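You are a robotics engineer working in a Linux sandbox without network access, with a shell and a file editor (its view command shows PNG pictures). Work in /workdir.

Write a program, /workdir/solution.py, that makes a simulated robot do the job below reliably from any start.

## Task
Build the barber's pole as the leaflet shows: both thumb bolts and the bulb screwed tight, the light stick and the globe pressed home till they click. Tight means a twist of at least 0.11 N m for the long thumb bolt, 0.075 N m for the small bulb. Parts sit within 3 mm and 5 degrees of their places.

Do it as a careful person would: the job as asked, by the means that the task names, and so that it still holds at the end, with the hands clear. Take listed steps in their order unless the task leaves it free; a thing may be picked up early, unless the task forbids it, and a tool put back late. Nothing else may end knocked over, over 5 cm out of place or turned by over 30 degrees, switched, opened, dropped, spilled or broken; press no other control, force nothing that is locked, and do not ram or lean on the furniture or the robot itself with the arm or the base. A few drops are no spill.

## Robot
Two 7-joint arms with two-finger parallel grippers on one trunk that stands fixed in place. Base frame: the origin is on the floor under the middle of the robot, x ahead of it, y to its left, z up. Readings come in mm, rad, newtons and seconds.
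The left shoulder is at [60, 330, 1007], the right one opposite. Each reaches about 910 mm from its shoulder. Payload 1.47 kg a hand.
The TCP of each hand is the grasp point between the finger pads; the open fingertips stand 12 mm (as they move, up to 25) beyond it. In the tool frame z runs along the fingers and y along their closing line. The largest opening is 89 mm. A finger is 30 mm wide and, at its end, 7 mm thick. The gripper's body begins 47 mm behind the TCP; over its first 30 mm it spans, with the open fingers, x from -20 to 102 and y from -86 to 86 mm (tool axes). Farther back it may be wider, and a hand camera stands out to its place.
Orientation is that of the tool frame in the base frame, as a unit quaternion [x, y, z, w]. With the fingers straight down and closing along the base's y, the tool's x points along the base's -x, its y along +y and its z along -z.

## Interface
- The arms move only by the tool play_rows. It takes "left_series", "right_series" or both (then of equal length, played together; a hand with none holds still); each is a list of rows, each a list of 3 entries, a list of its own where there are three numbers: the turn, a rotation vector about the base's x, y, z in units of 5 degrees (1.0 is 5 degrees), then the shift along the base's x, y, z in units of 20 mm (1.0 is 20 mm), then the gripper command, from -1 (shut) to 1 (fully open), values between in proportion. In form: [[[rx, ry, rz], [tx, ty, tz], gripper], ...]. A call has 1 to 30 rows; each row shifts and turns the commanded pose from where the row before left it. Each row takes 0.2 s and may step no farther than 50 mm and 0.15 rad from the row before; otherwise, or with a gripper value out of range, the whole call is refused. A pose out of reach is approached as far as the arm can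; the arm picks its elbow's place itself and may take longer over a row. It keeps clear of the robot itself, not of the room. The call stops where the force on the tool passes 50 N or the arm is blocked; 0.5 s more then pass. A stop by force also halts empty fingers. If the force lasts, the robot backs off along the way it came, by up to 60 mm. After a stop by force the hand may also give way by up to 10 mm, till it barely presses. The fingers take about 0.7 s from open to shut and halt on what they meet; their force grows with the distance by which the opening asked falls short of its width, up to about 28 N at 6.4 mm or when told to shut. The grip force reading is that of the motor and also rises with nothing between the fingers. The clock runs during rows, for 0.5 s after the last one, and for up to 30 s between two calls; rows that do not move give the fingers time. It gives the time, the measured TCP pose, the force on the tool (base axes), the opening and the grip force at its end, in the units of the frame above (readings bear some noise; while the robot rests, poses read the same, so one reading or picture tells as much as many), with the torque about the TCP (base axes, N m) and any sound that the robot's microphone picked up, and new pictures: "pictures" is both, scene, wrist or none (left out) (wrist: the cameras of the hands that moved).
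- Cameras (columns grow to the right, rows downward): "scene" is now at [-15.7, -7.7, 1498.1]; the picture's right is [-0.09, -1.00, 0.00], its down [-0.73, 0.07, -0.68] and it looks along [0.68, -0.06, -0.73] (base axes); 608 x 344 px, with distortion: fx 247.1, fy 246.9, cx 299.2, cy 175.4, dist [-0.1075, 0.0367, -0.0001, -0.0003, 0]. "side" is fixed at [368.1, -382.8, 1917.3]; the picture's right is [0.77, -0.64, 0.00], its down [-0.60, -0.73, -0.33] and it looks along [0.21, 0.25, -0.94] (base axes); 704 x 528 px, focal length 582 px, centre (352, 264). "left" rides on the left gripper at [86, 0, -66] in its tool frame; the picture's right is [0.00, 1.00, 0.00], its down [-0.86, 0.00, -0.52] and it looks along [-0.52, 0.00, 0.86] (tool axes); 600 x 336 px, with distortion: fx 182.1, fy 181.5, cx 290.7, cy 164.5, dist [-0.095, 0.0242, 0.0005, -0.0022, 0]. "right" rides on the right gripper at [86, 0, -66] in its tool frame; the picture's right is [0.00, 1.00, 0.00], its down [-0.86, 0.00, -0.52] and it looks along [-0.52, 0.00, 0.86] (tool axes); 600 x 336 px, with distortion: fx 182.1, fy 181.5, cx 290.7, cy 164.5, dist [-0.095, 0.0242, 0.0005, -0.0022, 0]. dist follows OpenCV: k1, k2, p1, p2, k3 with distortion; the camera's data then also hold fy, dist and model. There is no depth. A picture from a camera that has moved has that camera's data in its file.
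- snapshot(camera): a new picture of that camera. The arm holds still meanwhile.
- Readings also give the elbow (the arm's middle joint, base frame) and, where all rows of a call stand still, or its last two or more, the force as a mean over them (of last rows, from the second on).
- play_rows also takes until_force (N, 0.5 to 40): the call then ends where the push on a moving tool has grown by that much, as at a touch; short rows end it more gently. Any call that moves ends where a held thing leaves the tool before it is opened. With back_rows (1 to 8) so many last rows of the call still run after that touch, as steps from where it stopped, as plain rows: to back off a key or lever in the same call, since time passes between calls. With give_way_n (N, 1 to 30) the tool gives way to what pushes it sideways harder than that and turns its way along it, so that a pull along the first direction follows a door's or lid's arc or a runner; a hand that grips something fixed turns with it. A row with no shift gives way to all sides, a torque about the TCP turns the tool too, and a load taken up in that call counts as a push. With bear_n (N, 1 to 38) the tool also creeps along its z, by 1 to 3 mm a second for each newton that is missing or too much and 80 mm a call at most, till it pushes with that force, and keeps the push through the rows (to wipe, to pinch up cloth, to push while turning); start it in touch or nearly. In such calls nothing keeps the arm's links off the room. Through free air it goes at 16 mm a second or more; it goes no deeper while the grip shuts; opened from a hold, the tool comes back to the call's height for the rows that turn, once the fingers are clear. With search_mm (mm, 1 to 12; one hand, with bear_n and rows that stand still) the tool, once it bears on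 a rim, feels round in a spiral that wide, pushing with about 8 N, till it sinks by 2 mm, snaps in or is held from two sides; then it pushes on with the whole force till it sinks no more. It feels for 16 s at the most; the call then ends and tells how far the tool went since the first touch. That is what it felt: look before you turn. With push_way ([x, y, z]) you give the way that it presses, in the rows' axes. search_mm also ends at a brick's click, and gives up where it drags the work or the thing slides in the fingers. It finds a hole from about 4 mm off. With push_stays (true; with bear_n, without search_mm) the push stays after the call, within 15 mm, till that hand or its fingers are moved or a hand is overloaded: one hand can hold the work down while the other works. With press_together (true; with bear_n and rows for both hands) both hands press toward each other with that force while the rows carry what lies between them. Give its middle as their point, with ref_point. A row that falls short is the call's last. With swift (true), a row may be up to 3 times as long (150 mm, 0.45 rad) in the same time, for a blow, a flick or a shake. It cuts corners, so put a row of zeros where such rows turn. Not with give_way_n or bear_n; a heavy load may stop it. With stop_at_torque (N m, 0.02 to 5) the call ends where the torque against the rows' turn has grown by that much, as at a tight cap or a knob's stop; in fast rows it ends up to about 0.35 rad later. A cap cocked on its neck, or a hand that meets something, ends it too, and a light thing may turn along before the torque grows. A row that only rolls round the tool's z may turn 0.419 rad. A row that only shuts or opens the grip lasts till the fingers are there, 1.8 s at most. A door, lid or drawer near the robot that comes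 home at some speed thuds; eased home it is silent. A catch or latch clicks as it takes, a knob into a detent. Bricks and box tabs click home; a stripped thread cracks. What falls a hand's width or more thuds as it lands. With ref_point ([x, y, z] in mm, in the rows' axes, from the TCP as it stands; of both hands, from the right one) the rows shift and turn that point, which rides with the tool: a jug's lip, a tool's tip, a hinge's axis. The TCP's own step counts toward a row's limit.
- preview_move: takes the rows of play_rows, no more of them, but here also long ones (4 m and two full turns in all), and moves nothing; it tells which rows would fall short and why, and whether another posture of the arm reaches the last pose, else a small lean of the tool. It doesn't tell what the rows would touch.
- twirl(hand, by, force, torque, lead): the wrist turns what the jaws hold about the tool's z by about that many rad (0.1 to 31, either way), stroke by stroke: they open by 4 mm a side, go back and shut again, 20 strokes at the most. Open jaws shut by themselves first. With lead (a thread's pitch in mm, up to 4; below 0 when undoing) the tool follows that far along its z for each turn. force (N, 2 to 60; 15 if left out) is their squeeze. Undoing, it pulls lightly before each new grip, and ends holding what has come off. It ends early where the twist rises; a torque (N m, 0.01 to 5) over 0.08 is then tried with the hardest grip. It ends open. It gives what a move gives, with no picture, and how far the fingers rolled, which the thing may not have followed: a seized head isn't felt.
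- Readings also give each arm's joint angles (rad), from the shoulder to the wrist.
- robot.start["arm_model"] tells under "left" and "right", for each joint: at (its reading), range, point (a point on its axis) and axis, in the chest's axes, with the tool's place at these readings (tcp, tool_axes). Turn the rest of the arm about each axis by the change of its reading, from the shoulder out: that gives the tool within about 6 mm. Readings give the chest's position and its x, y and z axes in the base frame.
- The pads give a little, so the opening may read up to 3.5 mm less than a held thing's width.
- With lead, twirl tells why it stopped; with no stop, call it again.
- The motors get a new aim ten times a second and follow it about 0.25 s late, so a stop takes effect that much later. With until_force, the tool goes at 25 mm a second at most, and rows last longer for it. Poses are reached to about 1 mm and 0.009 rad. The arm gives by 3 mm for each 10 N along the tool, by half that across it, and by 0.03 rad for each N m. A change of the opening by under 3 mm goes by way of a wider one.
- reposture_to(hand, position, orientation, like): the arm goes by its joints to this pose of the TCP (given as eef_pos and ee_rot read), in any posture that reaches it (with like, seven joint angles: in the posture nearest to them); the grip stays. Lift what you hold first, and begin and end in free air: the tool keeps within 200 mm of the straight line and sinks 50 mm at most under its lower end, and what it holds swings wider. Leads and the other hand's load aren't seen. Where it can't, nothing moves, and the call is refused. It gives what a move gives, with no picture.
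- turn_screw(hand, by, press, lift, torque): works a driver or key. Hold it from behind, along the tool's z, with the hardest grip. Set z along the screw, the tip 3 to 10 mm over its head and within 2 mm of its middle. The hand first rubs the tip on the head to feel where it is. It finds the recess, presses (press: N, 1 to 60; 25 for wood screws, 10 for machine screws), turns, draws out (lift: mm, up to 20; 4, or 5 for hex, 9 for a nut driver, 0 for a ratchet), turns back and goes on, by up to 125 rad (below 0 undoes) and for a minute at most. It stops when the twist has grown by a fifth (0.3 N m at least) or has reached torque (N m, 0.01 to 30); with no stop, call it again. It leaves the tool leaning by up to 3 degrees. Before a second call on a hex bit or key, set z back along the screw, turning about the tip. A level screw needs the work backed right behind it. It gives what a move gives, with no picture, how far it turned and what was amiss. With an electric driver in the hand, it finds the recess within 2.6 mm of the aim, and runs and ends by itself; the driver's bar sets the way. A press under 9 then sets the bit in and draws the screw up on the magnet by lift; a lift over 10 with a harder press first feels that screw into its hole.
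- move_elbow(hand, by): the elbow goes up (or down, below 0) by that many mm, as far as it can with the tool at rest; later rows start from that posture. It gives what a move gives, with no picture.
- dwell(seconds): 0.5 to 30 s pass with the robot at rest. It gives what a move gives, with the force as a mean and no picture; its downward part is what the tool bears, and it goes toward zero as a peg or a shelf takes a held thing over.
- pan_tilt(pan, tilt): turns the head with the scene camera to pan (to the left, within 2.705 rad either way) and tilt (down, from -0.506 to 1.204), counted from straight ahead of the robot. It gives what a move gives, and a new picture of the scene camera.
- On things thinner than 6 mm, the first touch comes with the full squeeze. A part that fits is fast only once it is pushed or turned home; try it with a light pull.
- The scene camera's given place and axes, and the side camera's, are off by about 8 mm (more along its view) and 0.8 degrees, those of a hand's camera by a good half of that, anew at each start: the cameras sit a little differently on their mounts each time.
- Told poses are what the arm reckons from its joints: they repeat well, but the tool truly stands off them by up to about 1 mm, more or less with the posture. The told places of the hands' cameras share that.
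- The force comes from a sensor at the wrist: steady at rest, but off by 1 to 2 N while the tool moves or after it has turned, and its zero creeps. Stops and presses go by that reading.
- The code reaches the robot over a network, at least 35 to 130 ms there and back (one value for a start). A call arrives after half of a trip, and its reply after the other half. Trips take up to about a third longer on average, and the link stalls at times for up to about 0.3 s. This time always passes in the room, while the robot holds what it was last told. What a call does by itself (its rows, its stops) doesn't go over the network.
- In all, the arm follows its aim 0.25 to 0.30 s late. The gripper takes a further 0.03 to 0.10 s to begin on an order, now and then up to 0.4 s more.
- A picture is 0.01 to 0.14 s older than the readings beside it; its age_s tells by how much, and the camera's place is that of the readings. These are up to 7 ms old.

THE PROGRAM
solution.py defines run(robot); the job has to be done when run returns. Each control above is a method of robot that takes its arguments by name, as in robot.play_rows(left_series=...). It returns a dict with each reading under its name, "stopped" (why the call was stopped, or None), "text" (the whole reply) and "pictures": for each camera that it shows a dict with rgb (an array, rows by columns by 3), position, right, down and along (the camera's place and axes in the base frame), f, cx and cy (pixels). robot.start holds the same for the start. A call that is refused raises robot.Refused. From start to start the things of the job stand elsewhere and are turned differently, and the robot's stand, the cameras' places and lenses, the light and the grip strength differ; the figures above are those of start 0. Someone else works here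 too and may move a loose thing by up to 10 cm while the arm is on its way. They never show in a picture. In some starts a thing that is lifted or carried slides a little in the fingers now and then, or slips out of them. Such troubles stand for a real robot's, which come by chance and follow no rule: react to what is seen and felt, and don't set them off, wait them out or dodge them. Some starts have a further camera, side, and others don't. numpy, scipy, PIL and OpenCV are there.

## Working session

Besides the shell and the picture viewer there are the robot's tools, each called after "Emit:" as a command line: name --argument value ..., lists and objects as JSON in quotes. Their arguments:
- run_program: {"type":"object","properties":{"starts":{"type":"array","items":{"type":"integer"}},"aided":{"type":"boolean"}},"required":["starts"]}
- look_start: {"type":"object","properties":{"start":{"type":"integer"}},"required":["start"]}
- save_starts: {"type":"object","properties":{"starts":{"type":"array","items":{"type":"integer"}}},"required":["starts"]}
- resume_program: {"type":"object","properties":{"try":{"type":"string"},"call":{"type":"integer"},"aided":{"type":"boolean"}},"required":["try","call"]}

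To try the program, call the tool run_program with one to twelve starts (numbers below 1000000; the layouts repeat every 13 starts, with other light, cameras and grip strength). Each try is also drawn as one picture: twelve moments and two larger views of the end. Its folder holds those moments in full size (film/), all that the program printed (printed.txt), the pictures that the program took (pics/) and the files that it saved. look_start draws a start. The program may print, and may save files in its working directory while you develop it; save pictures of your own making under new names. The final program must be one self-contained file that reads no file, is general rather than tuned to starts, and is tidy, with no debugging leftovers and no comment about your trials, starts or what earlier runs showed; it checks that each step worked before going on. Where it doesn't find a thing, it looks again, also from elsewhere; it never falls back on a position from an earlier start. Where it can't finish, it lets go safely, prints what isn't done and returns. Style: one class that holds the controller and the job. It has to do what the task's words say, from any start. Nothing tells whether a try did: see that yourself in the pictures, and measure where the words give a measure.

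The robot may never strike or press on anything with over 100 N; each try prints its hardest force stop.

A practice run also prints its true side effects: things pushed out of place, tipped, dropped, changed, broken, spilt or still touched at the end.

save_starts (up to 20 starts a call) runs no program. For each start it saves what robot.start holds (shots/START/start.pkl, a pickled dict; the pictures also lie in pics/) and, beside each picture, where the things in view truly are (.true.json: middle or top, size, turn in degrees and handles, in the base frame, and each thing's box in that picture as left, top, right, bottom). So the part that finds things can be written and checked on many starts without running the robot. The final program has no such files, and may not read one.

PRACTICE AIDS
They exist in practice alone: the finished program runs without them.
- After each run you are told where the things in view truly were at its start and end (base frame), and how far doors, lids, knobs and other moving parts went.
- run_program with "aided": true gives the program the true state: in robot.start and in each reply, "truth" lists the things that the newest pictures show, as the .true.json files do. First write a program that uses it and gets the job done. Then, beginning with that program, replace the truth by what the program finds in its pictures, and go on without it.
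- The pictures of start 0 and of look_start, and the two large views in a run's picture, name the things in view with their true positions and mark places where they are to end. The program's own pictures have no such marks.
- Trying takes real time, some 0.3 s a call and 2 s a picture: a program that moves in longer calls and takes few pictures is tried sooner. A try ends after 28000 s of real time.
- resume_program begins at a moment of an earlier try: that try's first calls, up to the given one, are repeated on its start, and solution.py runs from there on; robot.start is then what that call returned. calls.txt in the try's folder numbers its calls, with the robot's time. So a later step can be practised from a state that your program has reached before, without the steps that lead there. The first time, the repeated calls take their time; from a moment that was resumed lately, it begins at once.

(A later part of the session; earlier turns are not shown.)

View /workdir/v/a.png

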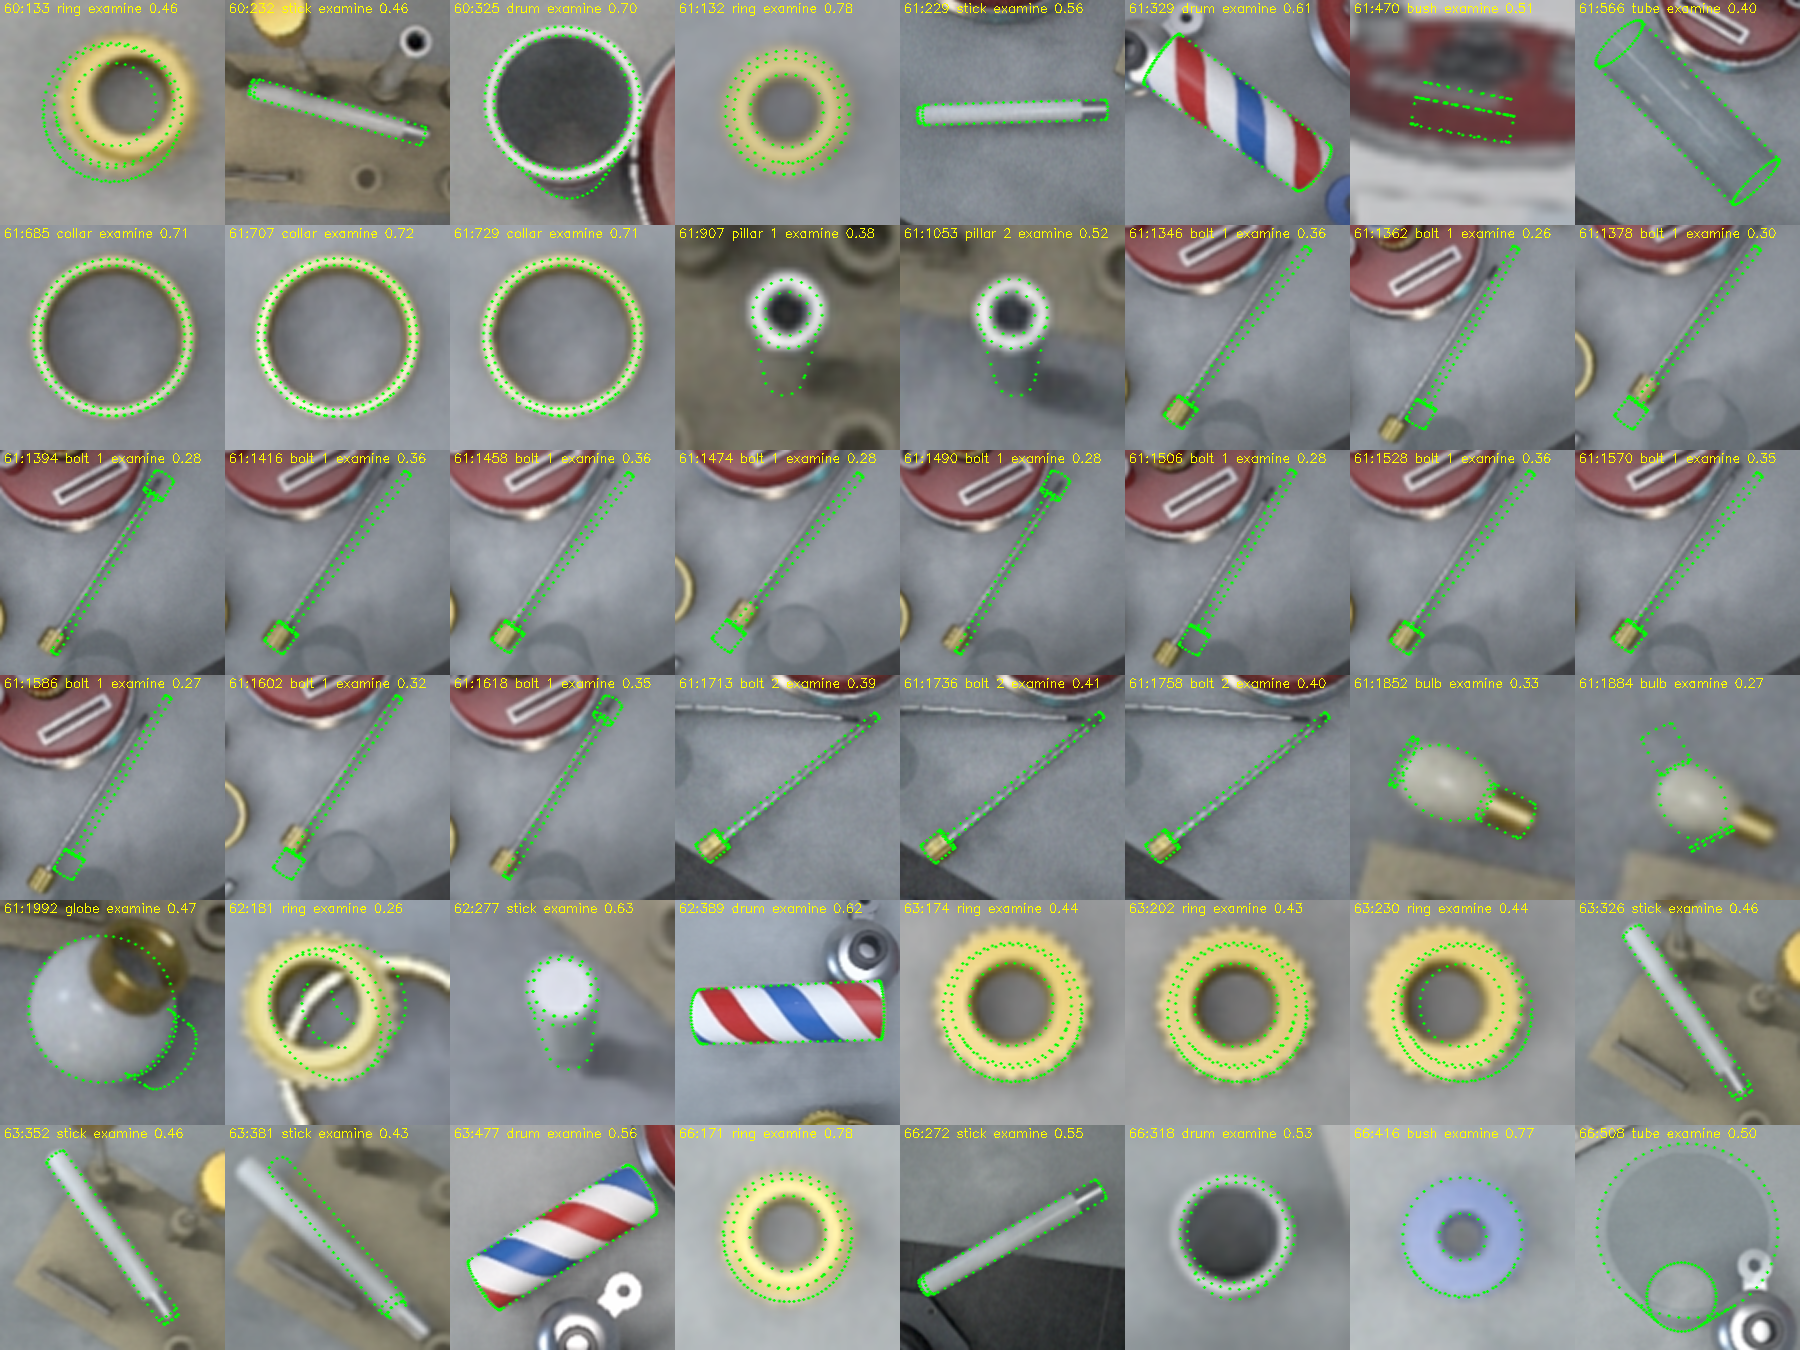

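```bash
cd /workdir && wc -l m/*.py dev.py && cat m/00_head.py m/01_shapes.py m/02_util.py
```

```text
   25 m/00_head.py
   70 m/01_shapes.py
  197 m/02_util.py
  232 m/10_motion.py
  133 m/30_edges.py
  199 m/40_survey.py
  509 m/50_job.py
   94 dev.py
 1459 total
"""Build the barber's pole: find the parts with the hand cameras, then fit them by sight and feel.

Lengths are in mm and angles in degrees, but for joint angles. A pose is a pair (place, axes).
"""
from collections import namedtuple
from contextlib import suppress
from functools import cache
from itertools import product
from types import SimpleNamespace

import cv2
import numpy as np
from scipy.optimize import least_squares
from scipy.spatial.transform import Rotation

HANDS = ('left', 'right')
X, Y, UP = np.eye(3)
ROUGH_TABLE_HEIGHT = 740.0
TABLE_BEFORE_BASE = 195.0
CAMERA_IN_TOOL = np.array([86.0, 0.0, -66.0])
FULLY_OPEN = 89.0
CELL = 2.0

# Least and greatest joint angles: the elbow stays up, clear of the furniture, and the wrist doesn't flip.
SAFE_JOINTS = (-3, -1, -0.3, 0.72, -2.2, -3, -3), (3, 3, 0.3, 3.2, 2.2, 3, 3)

# Shapes are lists of solids (kind, x, y, bottom, top, a, b), in mm from the middle of a thing's foot,
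# with x toward its back. A rod, glass or ball has radius a and bore b; a box has half sides a and b.
SHAPES = {
    'base': [('rod', 0, 0, 10, 36, 62, 0), ('rod', 0, 0, 37, 39.5, 22.4, 0), ('rod', 0, 0, 43, 58, 10.9, 8),
             ('rod', 0, 45, 36, 58, 10.9, 8), ('rod', 0, -45, 36, 58, 10.9, 8),
             ('box', -45, 0, 36, 44, 6, 29.2), ('box', -45, 0, 36, 44, 2.8, 25.8)],
    'rack': [('box', 0, 0, 0, 9, 52, 97.5), ('rod', 33, 78, 9, 69, 6.5, 0), ('rod', 33, 26, 9, 69, 6.5, 0),
             ('rod', 33, -26, 9, 40, 11, 0), ('rod', 33, -78, 9, 40, 11, 0), ('rod', -31, -78, 9, 39, 11, 0),
             ('rod', -31, -18, 9, 21, 10.3, 6.6), ('box', -33, 58, 9, 19, 4.5, 28.8)],
    'leaflet': [('box', 158, 0, -1, 0, 150, 210), ('rod', 52, -160.5, 0, 0.1, 33.5, 13)],
    'ring': [('rod', 0, 0, 0, 5, 19.4, 11.2), ('rod', 0, 0, 5, 20, 15.7, 10.9)],
    'stick': [('rod', 0, 0, 0, 124, 6.9, 0), ('rod', 0, 0, 127.8, 128, 5.55, 0)],
    'drum': [('rod', 0, 0, 0, 118, 18.8, 16.5)],
    'bush': [('rod', 0, 0, 0, 6, 16.4, 7.5), ('rod', 0, 0, 6, 16, 18.7, 7.4)],
    'tube': [('glass', 0, 0, 0, 150, 24.6, 0)],
    'collar': [('rod', 0, 0, 0, 18, 28.8, 26.3)],
    'pillar': [('rod', 0, 0, 0, 142, 6.5, 4.15)],
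    'crown': [('rod', 0, 0, 0, 14, 28.8, 0), ('rod', 0, 0, 24, 38, 11.5, 7.1),
              ('rod', 0, 45, 0, 14.5, 11.6, 4.2), ('rod', 0, -45, 0, 14.5, 11.6, 4.2)],
    'bolt': [('rod', 0, 0, 0, 155, 3, 0), ('rod', 0, 0, 155, 173, 9, 0)],
    'bulb': [('rod', 0, 0, 0, 14, 6, 0), ('ball', 0, 0, 13.5, 41, 10.8, 0), ('rod', 0, 0, 41, 42.5, 8, 0)],
    'globe': [('rod', 0, 0, 0, 12, 15.8, 0), ('ball', 0, 0, 9, 65, 28.1, 0)],
    'plate': [('box', 0, 0, 0, 34, 1.7, 25)],
}

# Where the rack keeps its parts.
RACKED = {'stick': (-31, -78, 9), 'pillar 1': (33, -78, 9), 'pillar 2': (33, -26, 9),
          'bolt 1': (33, 26, 9), 'bolt 2': (33, 78, 9), 'plate': (-33, 58, 9)}

# How a fallen part lies: the tilt of its axis, and the height of the middle of its foot.
FALLEN = {'ring': (104, 20), 'stick': (90, 7), 'drum': (90, 19), 'bush': (90, 19), 'tube': (90, 25), 'collar': (90, 29),
          'pillar': (90, 7), 'bolt': (87.7, 3), 'bulb': (90, 11), 'globe': (69, 15), 'plate': (90, 1.5)}
REVERSIBLE = ('drum', 'tube', 'collar', 'pillar')

# A circle (radius, height) on each loose thing, and its colour against the table: log red, blue and brightness.
TINTS = {'base': (33, 36, 0.62, 0, -0.6), 'rack': (12, 9, 0.11, -0.23, 0.1), 'collar': (27.7, 14, 0.12, -0.38, -0.1),
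         'drum': (17.7, 118, 0.03, 0, 0.2), 'ring': (13.5, 18, 0.15, -0.68, 0.2), 'bush': (13, 16, -0.3, 0.45, -0.3),
         'crown': (19, 22, 0, 0.02, -0.15), 'globe': (12, 40, 0.02, 0, 0.5), 'tube': (8, 75, -0.05, 0, -0.15),
         'bulb': (4, 32, 0.06, -0.13, 0.5)}

# The leaflet's steps in their order.
# width, opening: of the fingers on the part and around it; hold: where they take it, above its foot;
# low: the lowest that they may come on it; lean: of the tool, if there is a choice;
# seat: where the part's foot comes to rest, in the base's axes; mouth: the height at which it first meets the pole;
# slack: within this of its seat nothing can catch it; fall: how far it slides by itself, where fingers can't follow.
Step = namedtuple('Step', 'width opening hold low lean seat mouth slack fall', defaults=[0])
STEPS = {
    'ring': Step(33, 52, 13, 5, 30, (0, 0, 43), 58, 7),
    'stick': Step(14, 30, 117, 0, 30, (0, 0, 43), 63, 9),
    'drum': Step(38, 52, 104, 0, 30, (0, 0, 48), 171, 7),
    'bush': Step(38, 52, 11, 6, 30, (0, 0, 160), 171, 3),
    'tube': Step(50, 66, 135, 0, 30, (0, 0, 36), 176, 1.5),
    'collar': Step(59, 75, 9, 3, 65, (0, 0, 36), 186, 8, 31),
    'pillar 1': Step(14, 28, 134, 0, 30, (0, 45, 44), 58, 7),
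    'pillar 2': Step(14, 28, 134, 0, 30, (0, -45, 44), 58, 7),
    'crown': Step(23, 62, 31, 25, 30, (0, 0, 180), 186, 2.5),
    'bolt 1': Step(20, 34, 160, 0, 30, (0, 45, 43), 195, 8, 17),
    'bolt 2': Step(20, 34, 160, 0, 30, (0, -45, 43), 195, 8, 17),
    'bulb': Step(22, 40, 30, 19, 30, (0, 0, 210), 218, 4),
    'globe': Step(56, 74, 37, 0, 30, (0, 0, 204), 248, 8),
    'plate': Step(50, 66, 26, 11, 60, (-45, 0, 36), 44, 4),
}
FROM_THE_SIDE = ('collar', 'plate')
TURNED = ('crown', 'plate')
CLICKING = ('stick', 'globe')

# turns, sink: from resting to tight; tips: the fingertips' height on the part; tight: N m.
Thread = namedtuple('Thread', 'turns sink tips tight')
THREADS = {'bolt 1': Thread(4, 4, 161, 0.11), 'bolt 2': Thread(4, 4, 161, 0.11), 'bulb': Thread(2, 5, 19, 0.075)}


def turn(axis, degrees):
    return Rotation.from_rotvec(np.radians(degrees) * np.asarray(axis, float)).as_matrix()


def tool_axes(yaw, lean):
    """Fingers down and leaning toward the heading yaw, with the camera on that side."""
    return turn(UP, yaw) @ turn(Y, -lean) @ np.diag([1.0, -1.0, -1.0])


def heading(way):
    return float(np.degrees(np.arctan2(way[1], way[0])))


def wrap(degrees, period=360):
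    return (degrees + period / 2) % period - period / 2


def norm(vectors):
    return np.linalg.norm(vectors, axis=-1)


def fingertip(gap):
    """How far the fingertips stand beyond the TCP at this opening."""
    return np.sqrt(55 ** 2 - (gap / 2 - 9) ** 2) - 30


def shifted(pose, step):
    """A pose (place, axes) after a shift in mm and a turn in degrees, both in its own axes."""
    place, axes = pose
    return place + axes @ step[:3], axes @ turn(step[3:], 1)


def moved(pose, way):
    return pose[0] + way, pose[1]


def raised(pose, z):
    return moved(pose, max(0.0, z - pose[0][2]) * UP)


def chain(frame, pose):
    """A pose given in a frame, as a pose in the room."""
    return frame[0] + frame[1] @ pose[0], frame[1] @ pose[1]


def relative(frame, pose):
    """A pose in the room, as seen from a frame."""
    return (pose[0] - frame[0]) @ frame[1], frame[1].T @ pose[1]


def grid(**spans):
    """All steps within the given (reach, pitch) along x, y, z and about them (a, b, c)."""
    values = [np.arange(-spans[k][0], spans[k][0] + 1e-6, spans[k][1]) if k in spans else [0.0] for k in 'xyzabc']
    return np.array(list(product(*values)))


def flat_steps(axes, steps):
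    """Steps given in the room's axes, as steps in these axes."""
    return np.hstack([steps[:, :3] @ axes, steps[:, 3:] @ axes])


def displaced(shape, x, y, z):
    return [(kind, u + x, v + y, bottom + z, top + z, a, b) for kind, u, v, bottom, top, a, b in shape]


def upright(pose):
    return pose[1][2, 2] > 0.99


def kind_of(name):
    return name.split()[0]


def shape_of(name, x=0, y=0, z=0):
    return displaced(SHAPES[kind_of(name)], x, y, z)


def height_of(name):
    return max(solid[4] for solid in shape_of(name))


def radius_of(name):
    return max(norm((x, y)) + max(a, b) for _, x, y, _, _, a, b in shape_of(name))


def posts(shape, pose):
    """Upright cylinders (x, y, top, radius) that cover a shape."""
    place, axes = pose
    tipped = norm(axes[:2, 2])
    rows = []
    for kind, x, y, bottom, top, a, b in shape:
        if kind == 'box':
            line = np.linspace((x, y + a - b, top), (x, y - a + b, top), 7)
        else:
            line = np.linspace((x, y, top), (x, y, bottom), 1 + round(tipped * (top - bottom) / 8))
        rows += [(*(place + axes @ point + a * tipped * UP), a) for point in line]
    return rows


@cache
def gripper_balls(gap):
    """Balls (x, y, z, radius) in the tool's axes that cover the fingers, their links, the body and the camera."""
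    y, tip = gap / 2, fingertip(gap)
    bars = [((x, y + 3.5, tip - 3.5, 3.5), (x, y + 5.5, tip - 36, 5.5)) for x in (-11, 0, 11)]
    for x in (-8, 8):
        knuckle = (x, y + 28, tip - 63, 12)
        bars += [((x, y + 11, tip - 46, 10), knuckle), (knuckle, (x, 40, -95, 13))]
    bars += [((0, 15, -67, 20), (0, 25, -90, 22)), ((0, 15, -115, 38), (0, 0, -150, 42)),
             ((0, 0, -150, 44), (0, 0, -270, 48)), ((86, 0, -74, 17), (86, 25, -74, 17)),
             ((86, 10, -80, 20), (35, 10, -140, 22)), ((21, 0, -53, 7.5), (21, 25, -53, 7.5)),
             ((-42, 0, -94, 15), (-42, 30, -94, 15)), ((-33, 15, -105, 22), (-33, 15, -150, 22))]
    balls = np.vstack([np.linspace(*bar, 6) for bar in bars])
    return np.vstack([balls, balls * (1, -1, 1, 1)])


def solid_edges(solid, eye, pitch):
    """Points and directions along the rims and flanks of one solid, pitch rad apart as seen from eye."""
    kind, x, y, bottom, top, a, b = solid
    middle = np.array([x, y, 0.0])

    def line(start, end, least=1):
        near, far = norm(start - eye), norm(end - eye)
        count = int(np.clip(norm((start - eye) / near - (end - eye) / far) / pitch, least, 24))
        share = (np.arange(count)[:, None] + 0.5) / count
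        share = share * near / (share * near + (1 - share) * far)
        return start + share * (end - start), np.tile((end - start) / norm(end - start), (count, 1))

    def loop(centre, u, v):
        count = int(np.clip(2 * np.pi * norm(u) / norm(centre - eye) / pitch, 10, 60))
        angle = np.linspace(0, 2 * np.pi, count, endpoint=False)[:, None]
        return centre + np.cos(angle) * u + np.sin(angle) * v, (np.cos(angle) * v - np.sin(angle) * u) / norm(u)

    if kind == 'box':
        corners = middle + np.array([(a, b, top), (-a, b, top), (-a, -b, top), (a, -b, top)])
        tall = top - bottom > 20
        edges = [line(corners[k - 1], corners[k], 1 if tall else 10) for k in range(4)]
        face = corners[(corners[:, 0] > x) == (eye[0] > x)]
        feet = face - (top - bottom) * UP
        return edges + [line(*feet), *map(line, face, feet)] if tall else edges
    if kind == 'ball':
        centre, size = middle + UP * (bottom + top) / 2, np.array([a, a, (top - bottom) / 2])
        sight = (eye - centre) / size
        u, v = np.linalg.svd(sight[None])[2][1:] * np.sqrt(max(1 - 1 / (sight @ sight), 0.01))
        return [loop(centre + size * sight / (sight @ sight), size * u, size * v)]
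    edges = [loop(middle + z * UP, r * X, r * Y) for z, r in ((top, a), (top, b), (bottom, a)) if r]
    away = norm((eye - middle)[:2])
    if away > 1.2 * a and top - bottom > 8:
        for side in (-1, 1):
            flank = middle + a * turn(UP, heading(eye - middle) + side * np.degrees(np.arccos(a / away))) @ X
            edges.append(line(flank + bottom * UP, flank + top * UP))
    return edges


def outline(shape, eye, behind=(), pitch=0.01):
    """The edges of a shape that eye can see, all in the shape's axes. The solids in behind only hide edges."""
    points, ways = map(np.vstack, zip(*(edge for solid in shape for edge in solid_edges(solid, eye, pitch))))
    sight = eye - points
    sight[np.abs(sight) < 1e-3] = 1e-3
    seen = np.ones(len(points), bool)
    for kind, x, y, bottom, top, a, b in [*shape, *behind]:
        if kind == 'box':
            corners = np.array([[(x - a, y - b, bottom)], [(x + a, y + b, top)]]) + [[[0.3]], [[-0.3]]]
            enters, leaves = np.sort((corners - points) / sight, axis=0).clip(0, 1)
            seen &= enters.max(1) >= leaves.min(1)
        if kind in ('glass', 'box'):
            continue
        inset = (0.3 * (top - bottom), 0.1 * a) if kind == 'ball' else (0.5, 0.3)
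        span = np.sort((np.array([[bottom + inset[0]], [top - inset[0]]]) - points[:, 2]) / sight[:, 2], axis=0)
        span = span.clip(0, 1)
        flat = points[:, :2] - (x, y)
        nearest = np.clip(-(flat * sight[:, :2]).sum(1) / (norm(sight[:, :2]) ** 2 + 1e-9), *span)
        off_axis = norm(flat + np.array([nearest, *span])[..., None] * sight[:, :2])
        seen &= (span[1] <= span[0]) | (off_axis[0] > a - inset[1]) | (off_axis.max(0) < b)
    return points[seen], ways[seen]


def grain(image, sharpen=1):
    """The edges of an image as vectors of the doubled angle, 1 long at most."""
    du, dv = (cv2.Scharr(image, -1, *way, scale=1 / 32) for way in ((1, 0), (0, 1)))
    uu, vv, uv = (np.einsum('ijk,ijk->ij', *pair) for pair in ((du, du), (dv, dv), (du, dv)))
    power = np.sqrt((uu + vv) * cv2.dilate(uu + vv, np.ones((sharpen, sharpen))))
    return np.dstack([uu - vv, 2 * uv]) / (power + 0.02 ** 2)[..., None]


def doubled(normals):
    u, v = normals[..., 0], normals[..., 1]
    return np.stack([u * u - v * v, 2 * u * v], -1)


def sample(image, pixels, mode=cv2.INTER_LINEAR):
    """The image at a table of pixels; zero outside it."""
    return cv2.remap(image, pixels.astype(np.float32), None, mode)


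class PoleBuilder:
```

```bash
cd /workdir && cat m/10_motion.py
```

```text
    """The controller and the job.

    LookupError means that a thing is not where it was thought to be, and the step begins anew.
    RuntimeError means that the job can't go on.
    """

    def __init__(self, robot):
        self.robot = robot
        self.now = robot.start
        self.arms = {hand: self.read_arm(hand) for hand in HANDS}
        self.mount = {hand: np.zeros(6) for hand in HANDS}
        self.jaws = {hand: FULLY_OPEN for hand in HANDS}
        self.hand = HANDS[0]
        self.table = ROUGH_TABLE_HEIGHT
        self.things = {}
        self.clutter = []
        self.first_chart = None
        self.fitted = {}
        self.tightened = []
        self.held = None
        self.sounds = ''

    # ---------------------------------------------------------------- reach and room

    def read_arm(self, hand):
        model = {key: np.array(value, float) for key, value in self.now['arm_model'][hand].items()}
        chest = np.array(self.now['chest position']), np.array(self.now['chest axes']).T
        points = chest[0] + model['point'] @ chest[1].T
        low, high = (model['range'] + (0.03, -0.03)).T.clip(*SAFE_JOINTS)
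        return SimpleNamespace(at=model['at'], points=points, axes=model['axis'] @ chest[1].T, shoulder=points[0],
                               low=low, high=high, tool=self.tool(hand))

    def kinematics(self, hand, joints):
        """The tool's pose at these joint angles, and a point on each joint's axis with that axis."""
        arm = self.arms[hand]
        frame, lines = (np.zeros(3), np.eye(3)), []
        turns = Rotation.from_rotvec(arm.axes * (joints - arm.at)[:, None]).as_matrix()
        for point, axis, swing in zip(arm.points, arm.axes, turns):
            lines.append(chain(frame, (point, axis)))
            frame = chain(frame, (point - swing @ point, swing))
        return chain(frame, arm.tool), np.array(lines)

    def posture(self, hand, pose, bend=0.6):
        """Joint angles that reach this pose, or None; with the wrist bent to the side of bend if it can be."""
        joints = self.solve(hand, pose, bend)
        return self.solve(hand, pose, -bend) if joints is None else joints

    def solve(self, hand, pose, bend):
        """Work toward a pose from a posture with the elbow up and the wrist bent by this much."""
        arm = self.arms[hand]
        bearing, roll = arm.axes[0][2] * np.radians([self.bearing(hand, pose[0]), self.wrist_roll(hand, pose)])
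        joints = np.array([bearing, 0.2, 0, 1.8, 0, bend, -roll])
        for _ in range(40):
            joints = joints.clip(arm.low, arm.high)
            (place, axes), lines = self.kinematics(hand, joints)
            miss = np.r_[(pose[0] - place) / 300, Rotation.from_matrix(pose[1] @ axes.T).as_rotvec()]
            if norm(miss) < 0.002:
                return joints
            effect = np.hstack([np.cross(lines[:, 1], place - lines[:, 0]) / 300, lines[:, 1]]).T
            ease = np.array([1, 1, 0.005, 1, 1, 1, 1])
            for _ in range(2):
                step = ease * (effect.T @ np.linalg.solve(effect * ease @ effect.T + 1e-5 * np.eye(6), miss))
                ease = ease * ((joints + step).clip(arm.low, arm.high) != joints)
            joints = joints + step * min(1, 0.3 / (np.abs(step).max() + 1e-9))
        return None

    def reaches(self, hand, *poses):
        return all(self.posture(hand, pose) is not None for pose in poses)

    def aloft(self, pose, z):
        """A pose raised to height z, and leaned outward as far as it takes to be reached there."""
        place, axes = raised(pose, z)
        hinge = turn(UP, self.bearing(self.hand, place)) @ Y
        poses = [(place, turn(hinge, -lean) @ axes) for lean in range(0, 90, 10)]
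        return next((pose for pose in poses if self.reaches(self.hand, pose)), poses[0])

    def bearing(self, hand, place):
        return heading(place - self.arms[hand].shoulder)

    def distance(self, hand, place):
        return norm((place - self.arms[hand].shoulder)[:2])

    def wrist_roll(self, hand, pose):
        """How far the tool is turned from having its camera on the side away from the shoulder."""
        return wrap(heading(pose[1][:, 1]) + 90 - self.bearing(hand, pose[0]))

    def wrist_room(self, hand, pose):
        """How far the wrist is from over the shoulder; the less, the more the elbow sticks out behind."""
        return self.distance(hand, pose[0] - 270 * pose[1][:, 2])

    def nearest_hand(self, place):
        return min(HANDS, key=lambda hand: self.distance(hand, place))

    def pole(self):
        """The shape of the pole as far as it is built."""
        return SHAPES['base'] + [solid for name, seat in self.fitted.items() for solid in shape_of(name, *seat)]

    def obstacles(self, but=None):
        rows = [row for name, pose in self.things.items() if name != but
                for row in posts(self.pole() if name == 'base' else shape_of(name), pose)]
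        return np.array(rows + self.clutter).reshape(-1, 4)

    def clearance(self, pose, gap, obstacles):
        """The least distance from the gripper to the obstacles; below 0 also where it would touch the table."""
        balls = gripper_balls(gap)
        centres = pose[0] + balls[:, :3] @ pose[1].T
        if (centres[:, 2] - balls[:, 3]).min() < self.table + 1:
            return -1.0
        aside = norm(centres[:, None, :2] - obstacles[:, :2]) - obstacles[:, 3]
        above = centres[:, 2:] - obstacles[:, 2]
        apart = np.where((aside > 0) & (above > 0), np.hypot(aside, above), np.maximum(aside, above))
        return (apart - balls[:, 3:]).min()

    def floor(self, pose, balls, obstacles, margin=18):
        """The least height of the TCP at which these balls, in the tool's axes, pass over everything."""
        centres = balls[:, :3] @ pose[1].T
        aside = norm((pose[0] + centres)[:, None, :2] - obstacles[:, :2]) - obstacles[:, 3] - balls[:, 3:]
        tops = np.where(aside < margin, obstacles[:, 2], self.table).max(1)
        return (tops + margin + balls[:, 3] - centres[:, 2]).max()

    def headroom(self, start, end):
        """The top of the highest thing along the way."""
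        obstacles = self.obstacles()
        aside = norm(np.linspace(start, end, 20)[:, None, :2] - obstacles[:, :2]).min(0) - obstacles[:, 3]
        return obstacles[aside < 130, 2].max(initial=self.table)

    def cruise_height(self):
        return self.table + max(182, *(solid[4] for solid in self.pole())) + 80

    # ---------------------------------------------------------------- moving

    def call(self, control, **arguments):
        self.now = getattr(self.robot, control)(**arguments)
        self.sounds += str(self.now.get('heard') or '')
        if self.held and self.gap() < STEPS[self.held.name].width - 8:
            name, self.things[self.held.name] = self.held.name, self.held.stand
            self.held = None
            raise LookupError(f'the {name} slipped from the fingers')

    def tool(self, hand=None):
        hand = hand or self.hand
        return np.array(self.now[f'{hand}_eef_pos']), Rotation.from_quat(self.now[f'{hand}_ee_rot']).as_matrix()

    def load(self):
        """The pose of the held part."""
        return chain(self.tool(), self.held.pose)

    def gap(self):
        return self.now[f'{self.hand}_finger_gap']

    def row(self, way=(0, 0, 0), swing=(0, 0, 0)):
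        return [[float(a) / 5 for a in swing], [float(a) / 20 for a in way], 2 * self.jaws[self.hand] / FULLY_OPEN - 1]

    def play(self, rows, **options):
        """Play rows with the working hand. Tells whether they ran to their end."""
        self.call('play_rows', **{f'{self.hand}_series': rows}, **options)
        return not self.now['stopped']

    def shift(self, way, swing=(0, 0, 0), pace=30, **options):
        count = int(np.clip(np.ceil(max(norm(way) / pace, norm(swing) / 7)), 1, 30))
        return self.play([self.row(np.divide(way, count), np.divide(swing, count))] * count, **options)

    def move(self, pose, **options):
        place, axes = self.tool()
        return self.shift(pose[0] - place, Rotation.from_matrix(pose[1] @ axes.T).as_rotvec(degrees=True), **options)

    def approach(self, pose):
        """Come to a pose among the things, ready to stop at a touch."""
        if not self.move(pose, until_force=10) or norm(self.tool()[0] - pose[0]) > 10:
            self.shift(20 * UP)
            raise LookupError('the way is not free')

    def rise(self, z, **options):
        if z > self.tool()[0][2] + 3:
            self.move(raised(self.tool(), z), **options)

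    def grip(self, gap):
        gap = float(min(gap, FULLY_OPEN))
        if gap != self.jaws[self.hand]:
            self.jaws[self.hand] = gap
            self.play([self.row()])

    def swing_to(self, pose, bend=0.6):
        """Go through free air by the joints, which also brings the elbow back up; else by rows that turn alike."""
        joints = self.posture(self.hand, pose, bend)
        if joints is not None:
            try:
                return self.call('reposture_to', hand=self.hand, position=pose[0].tolist(), like=joints.tolist(),
                                 orientation=Rotation.from_matrix(pose[1]).as_quat().tolist())
            except self.robot.Refused:
                start = np.r_[self.tool()[0], self.now[f'{self.hand}_joint angles']]
                for stage in np.linspace(start, np.r_[pose[0], joints], 4)[1:-1]:
                    self.move((stage[:3], self.kinematics(self.hand, stage[3:])[0][1]), pace=40)
        self.move(pose, pace=40)

    def hover(self, pose, z):
        """Come to height z over a pose, with the wrist bent as that pose needs it."""
        below = self.solve(self.hand, pose, -0.6)
        bent_back = below is not None and below[5] < 0 and abs(below[4]) < 1.3
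        self.swing_to(self.aloft(pose, z), -0.6 if bent_back else 0.6)

    def park(self):
        self.rise(self.cruise_height())
        self.swing_to((self.arms[self.hand].shoulder + (450, 0, 80), tool_axes(0, 25)))

    def travel(self, hand, pose):
        """Bring an empty hand over a pose, above all things; the other hand makes room."""
        if hand != self.hand:
            self.park()
            self.hand = hand
        high = max(self.cruise_height(), self.headroom(self.tool()[0], pose[0]) + 40)
        self.rise(high)
        self.hover(pose, high)

    def look(self):
        picture = self.robot.snapshot(camera=self.hand)['pictures'][self.hand]
        return self.prepare(self.hand, picture, self.tool(), self.gap())

    def look_from(self, eye, hand=None, yaw=0, roll=0, lean=None):
        """A list of the view down from this place; empty where the camera can't safely get there."""
        hand = hand or self.nearest_hand(eye)
        lean = min(lean or np.clip((self.distance(hand, eye) - 150) / 13, 12, 36), (self.distance(hand, eye) - 320) / 2.8)
        axes = tool_axes(self.bearing(hand, eye) + yaw, lean)
        pose = eye - axes @ CAMERA_IN_TOOL, axes @ turn(UP, roll)
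        if (lean < 5 or self.clearance(pose, FULLY_OPEN, self.obstacles()) < 15
                or not self.reaches(hand, pose, raised(pose, self.cruise_height()))):
            return []
        self.travel(hand, pose)
        self.grip(FULLY_OPEN)
        if norm(self.tool()[0] - pose[0]) > 5:
            self.move(pose)
        return [self.look()]
```

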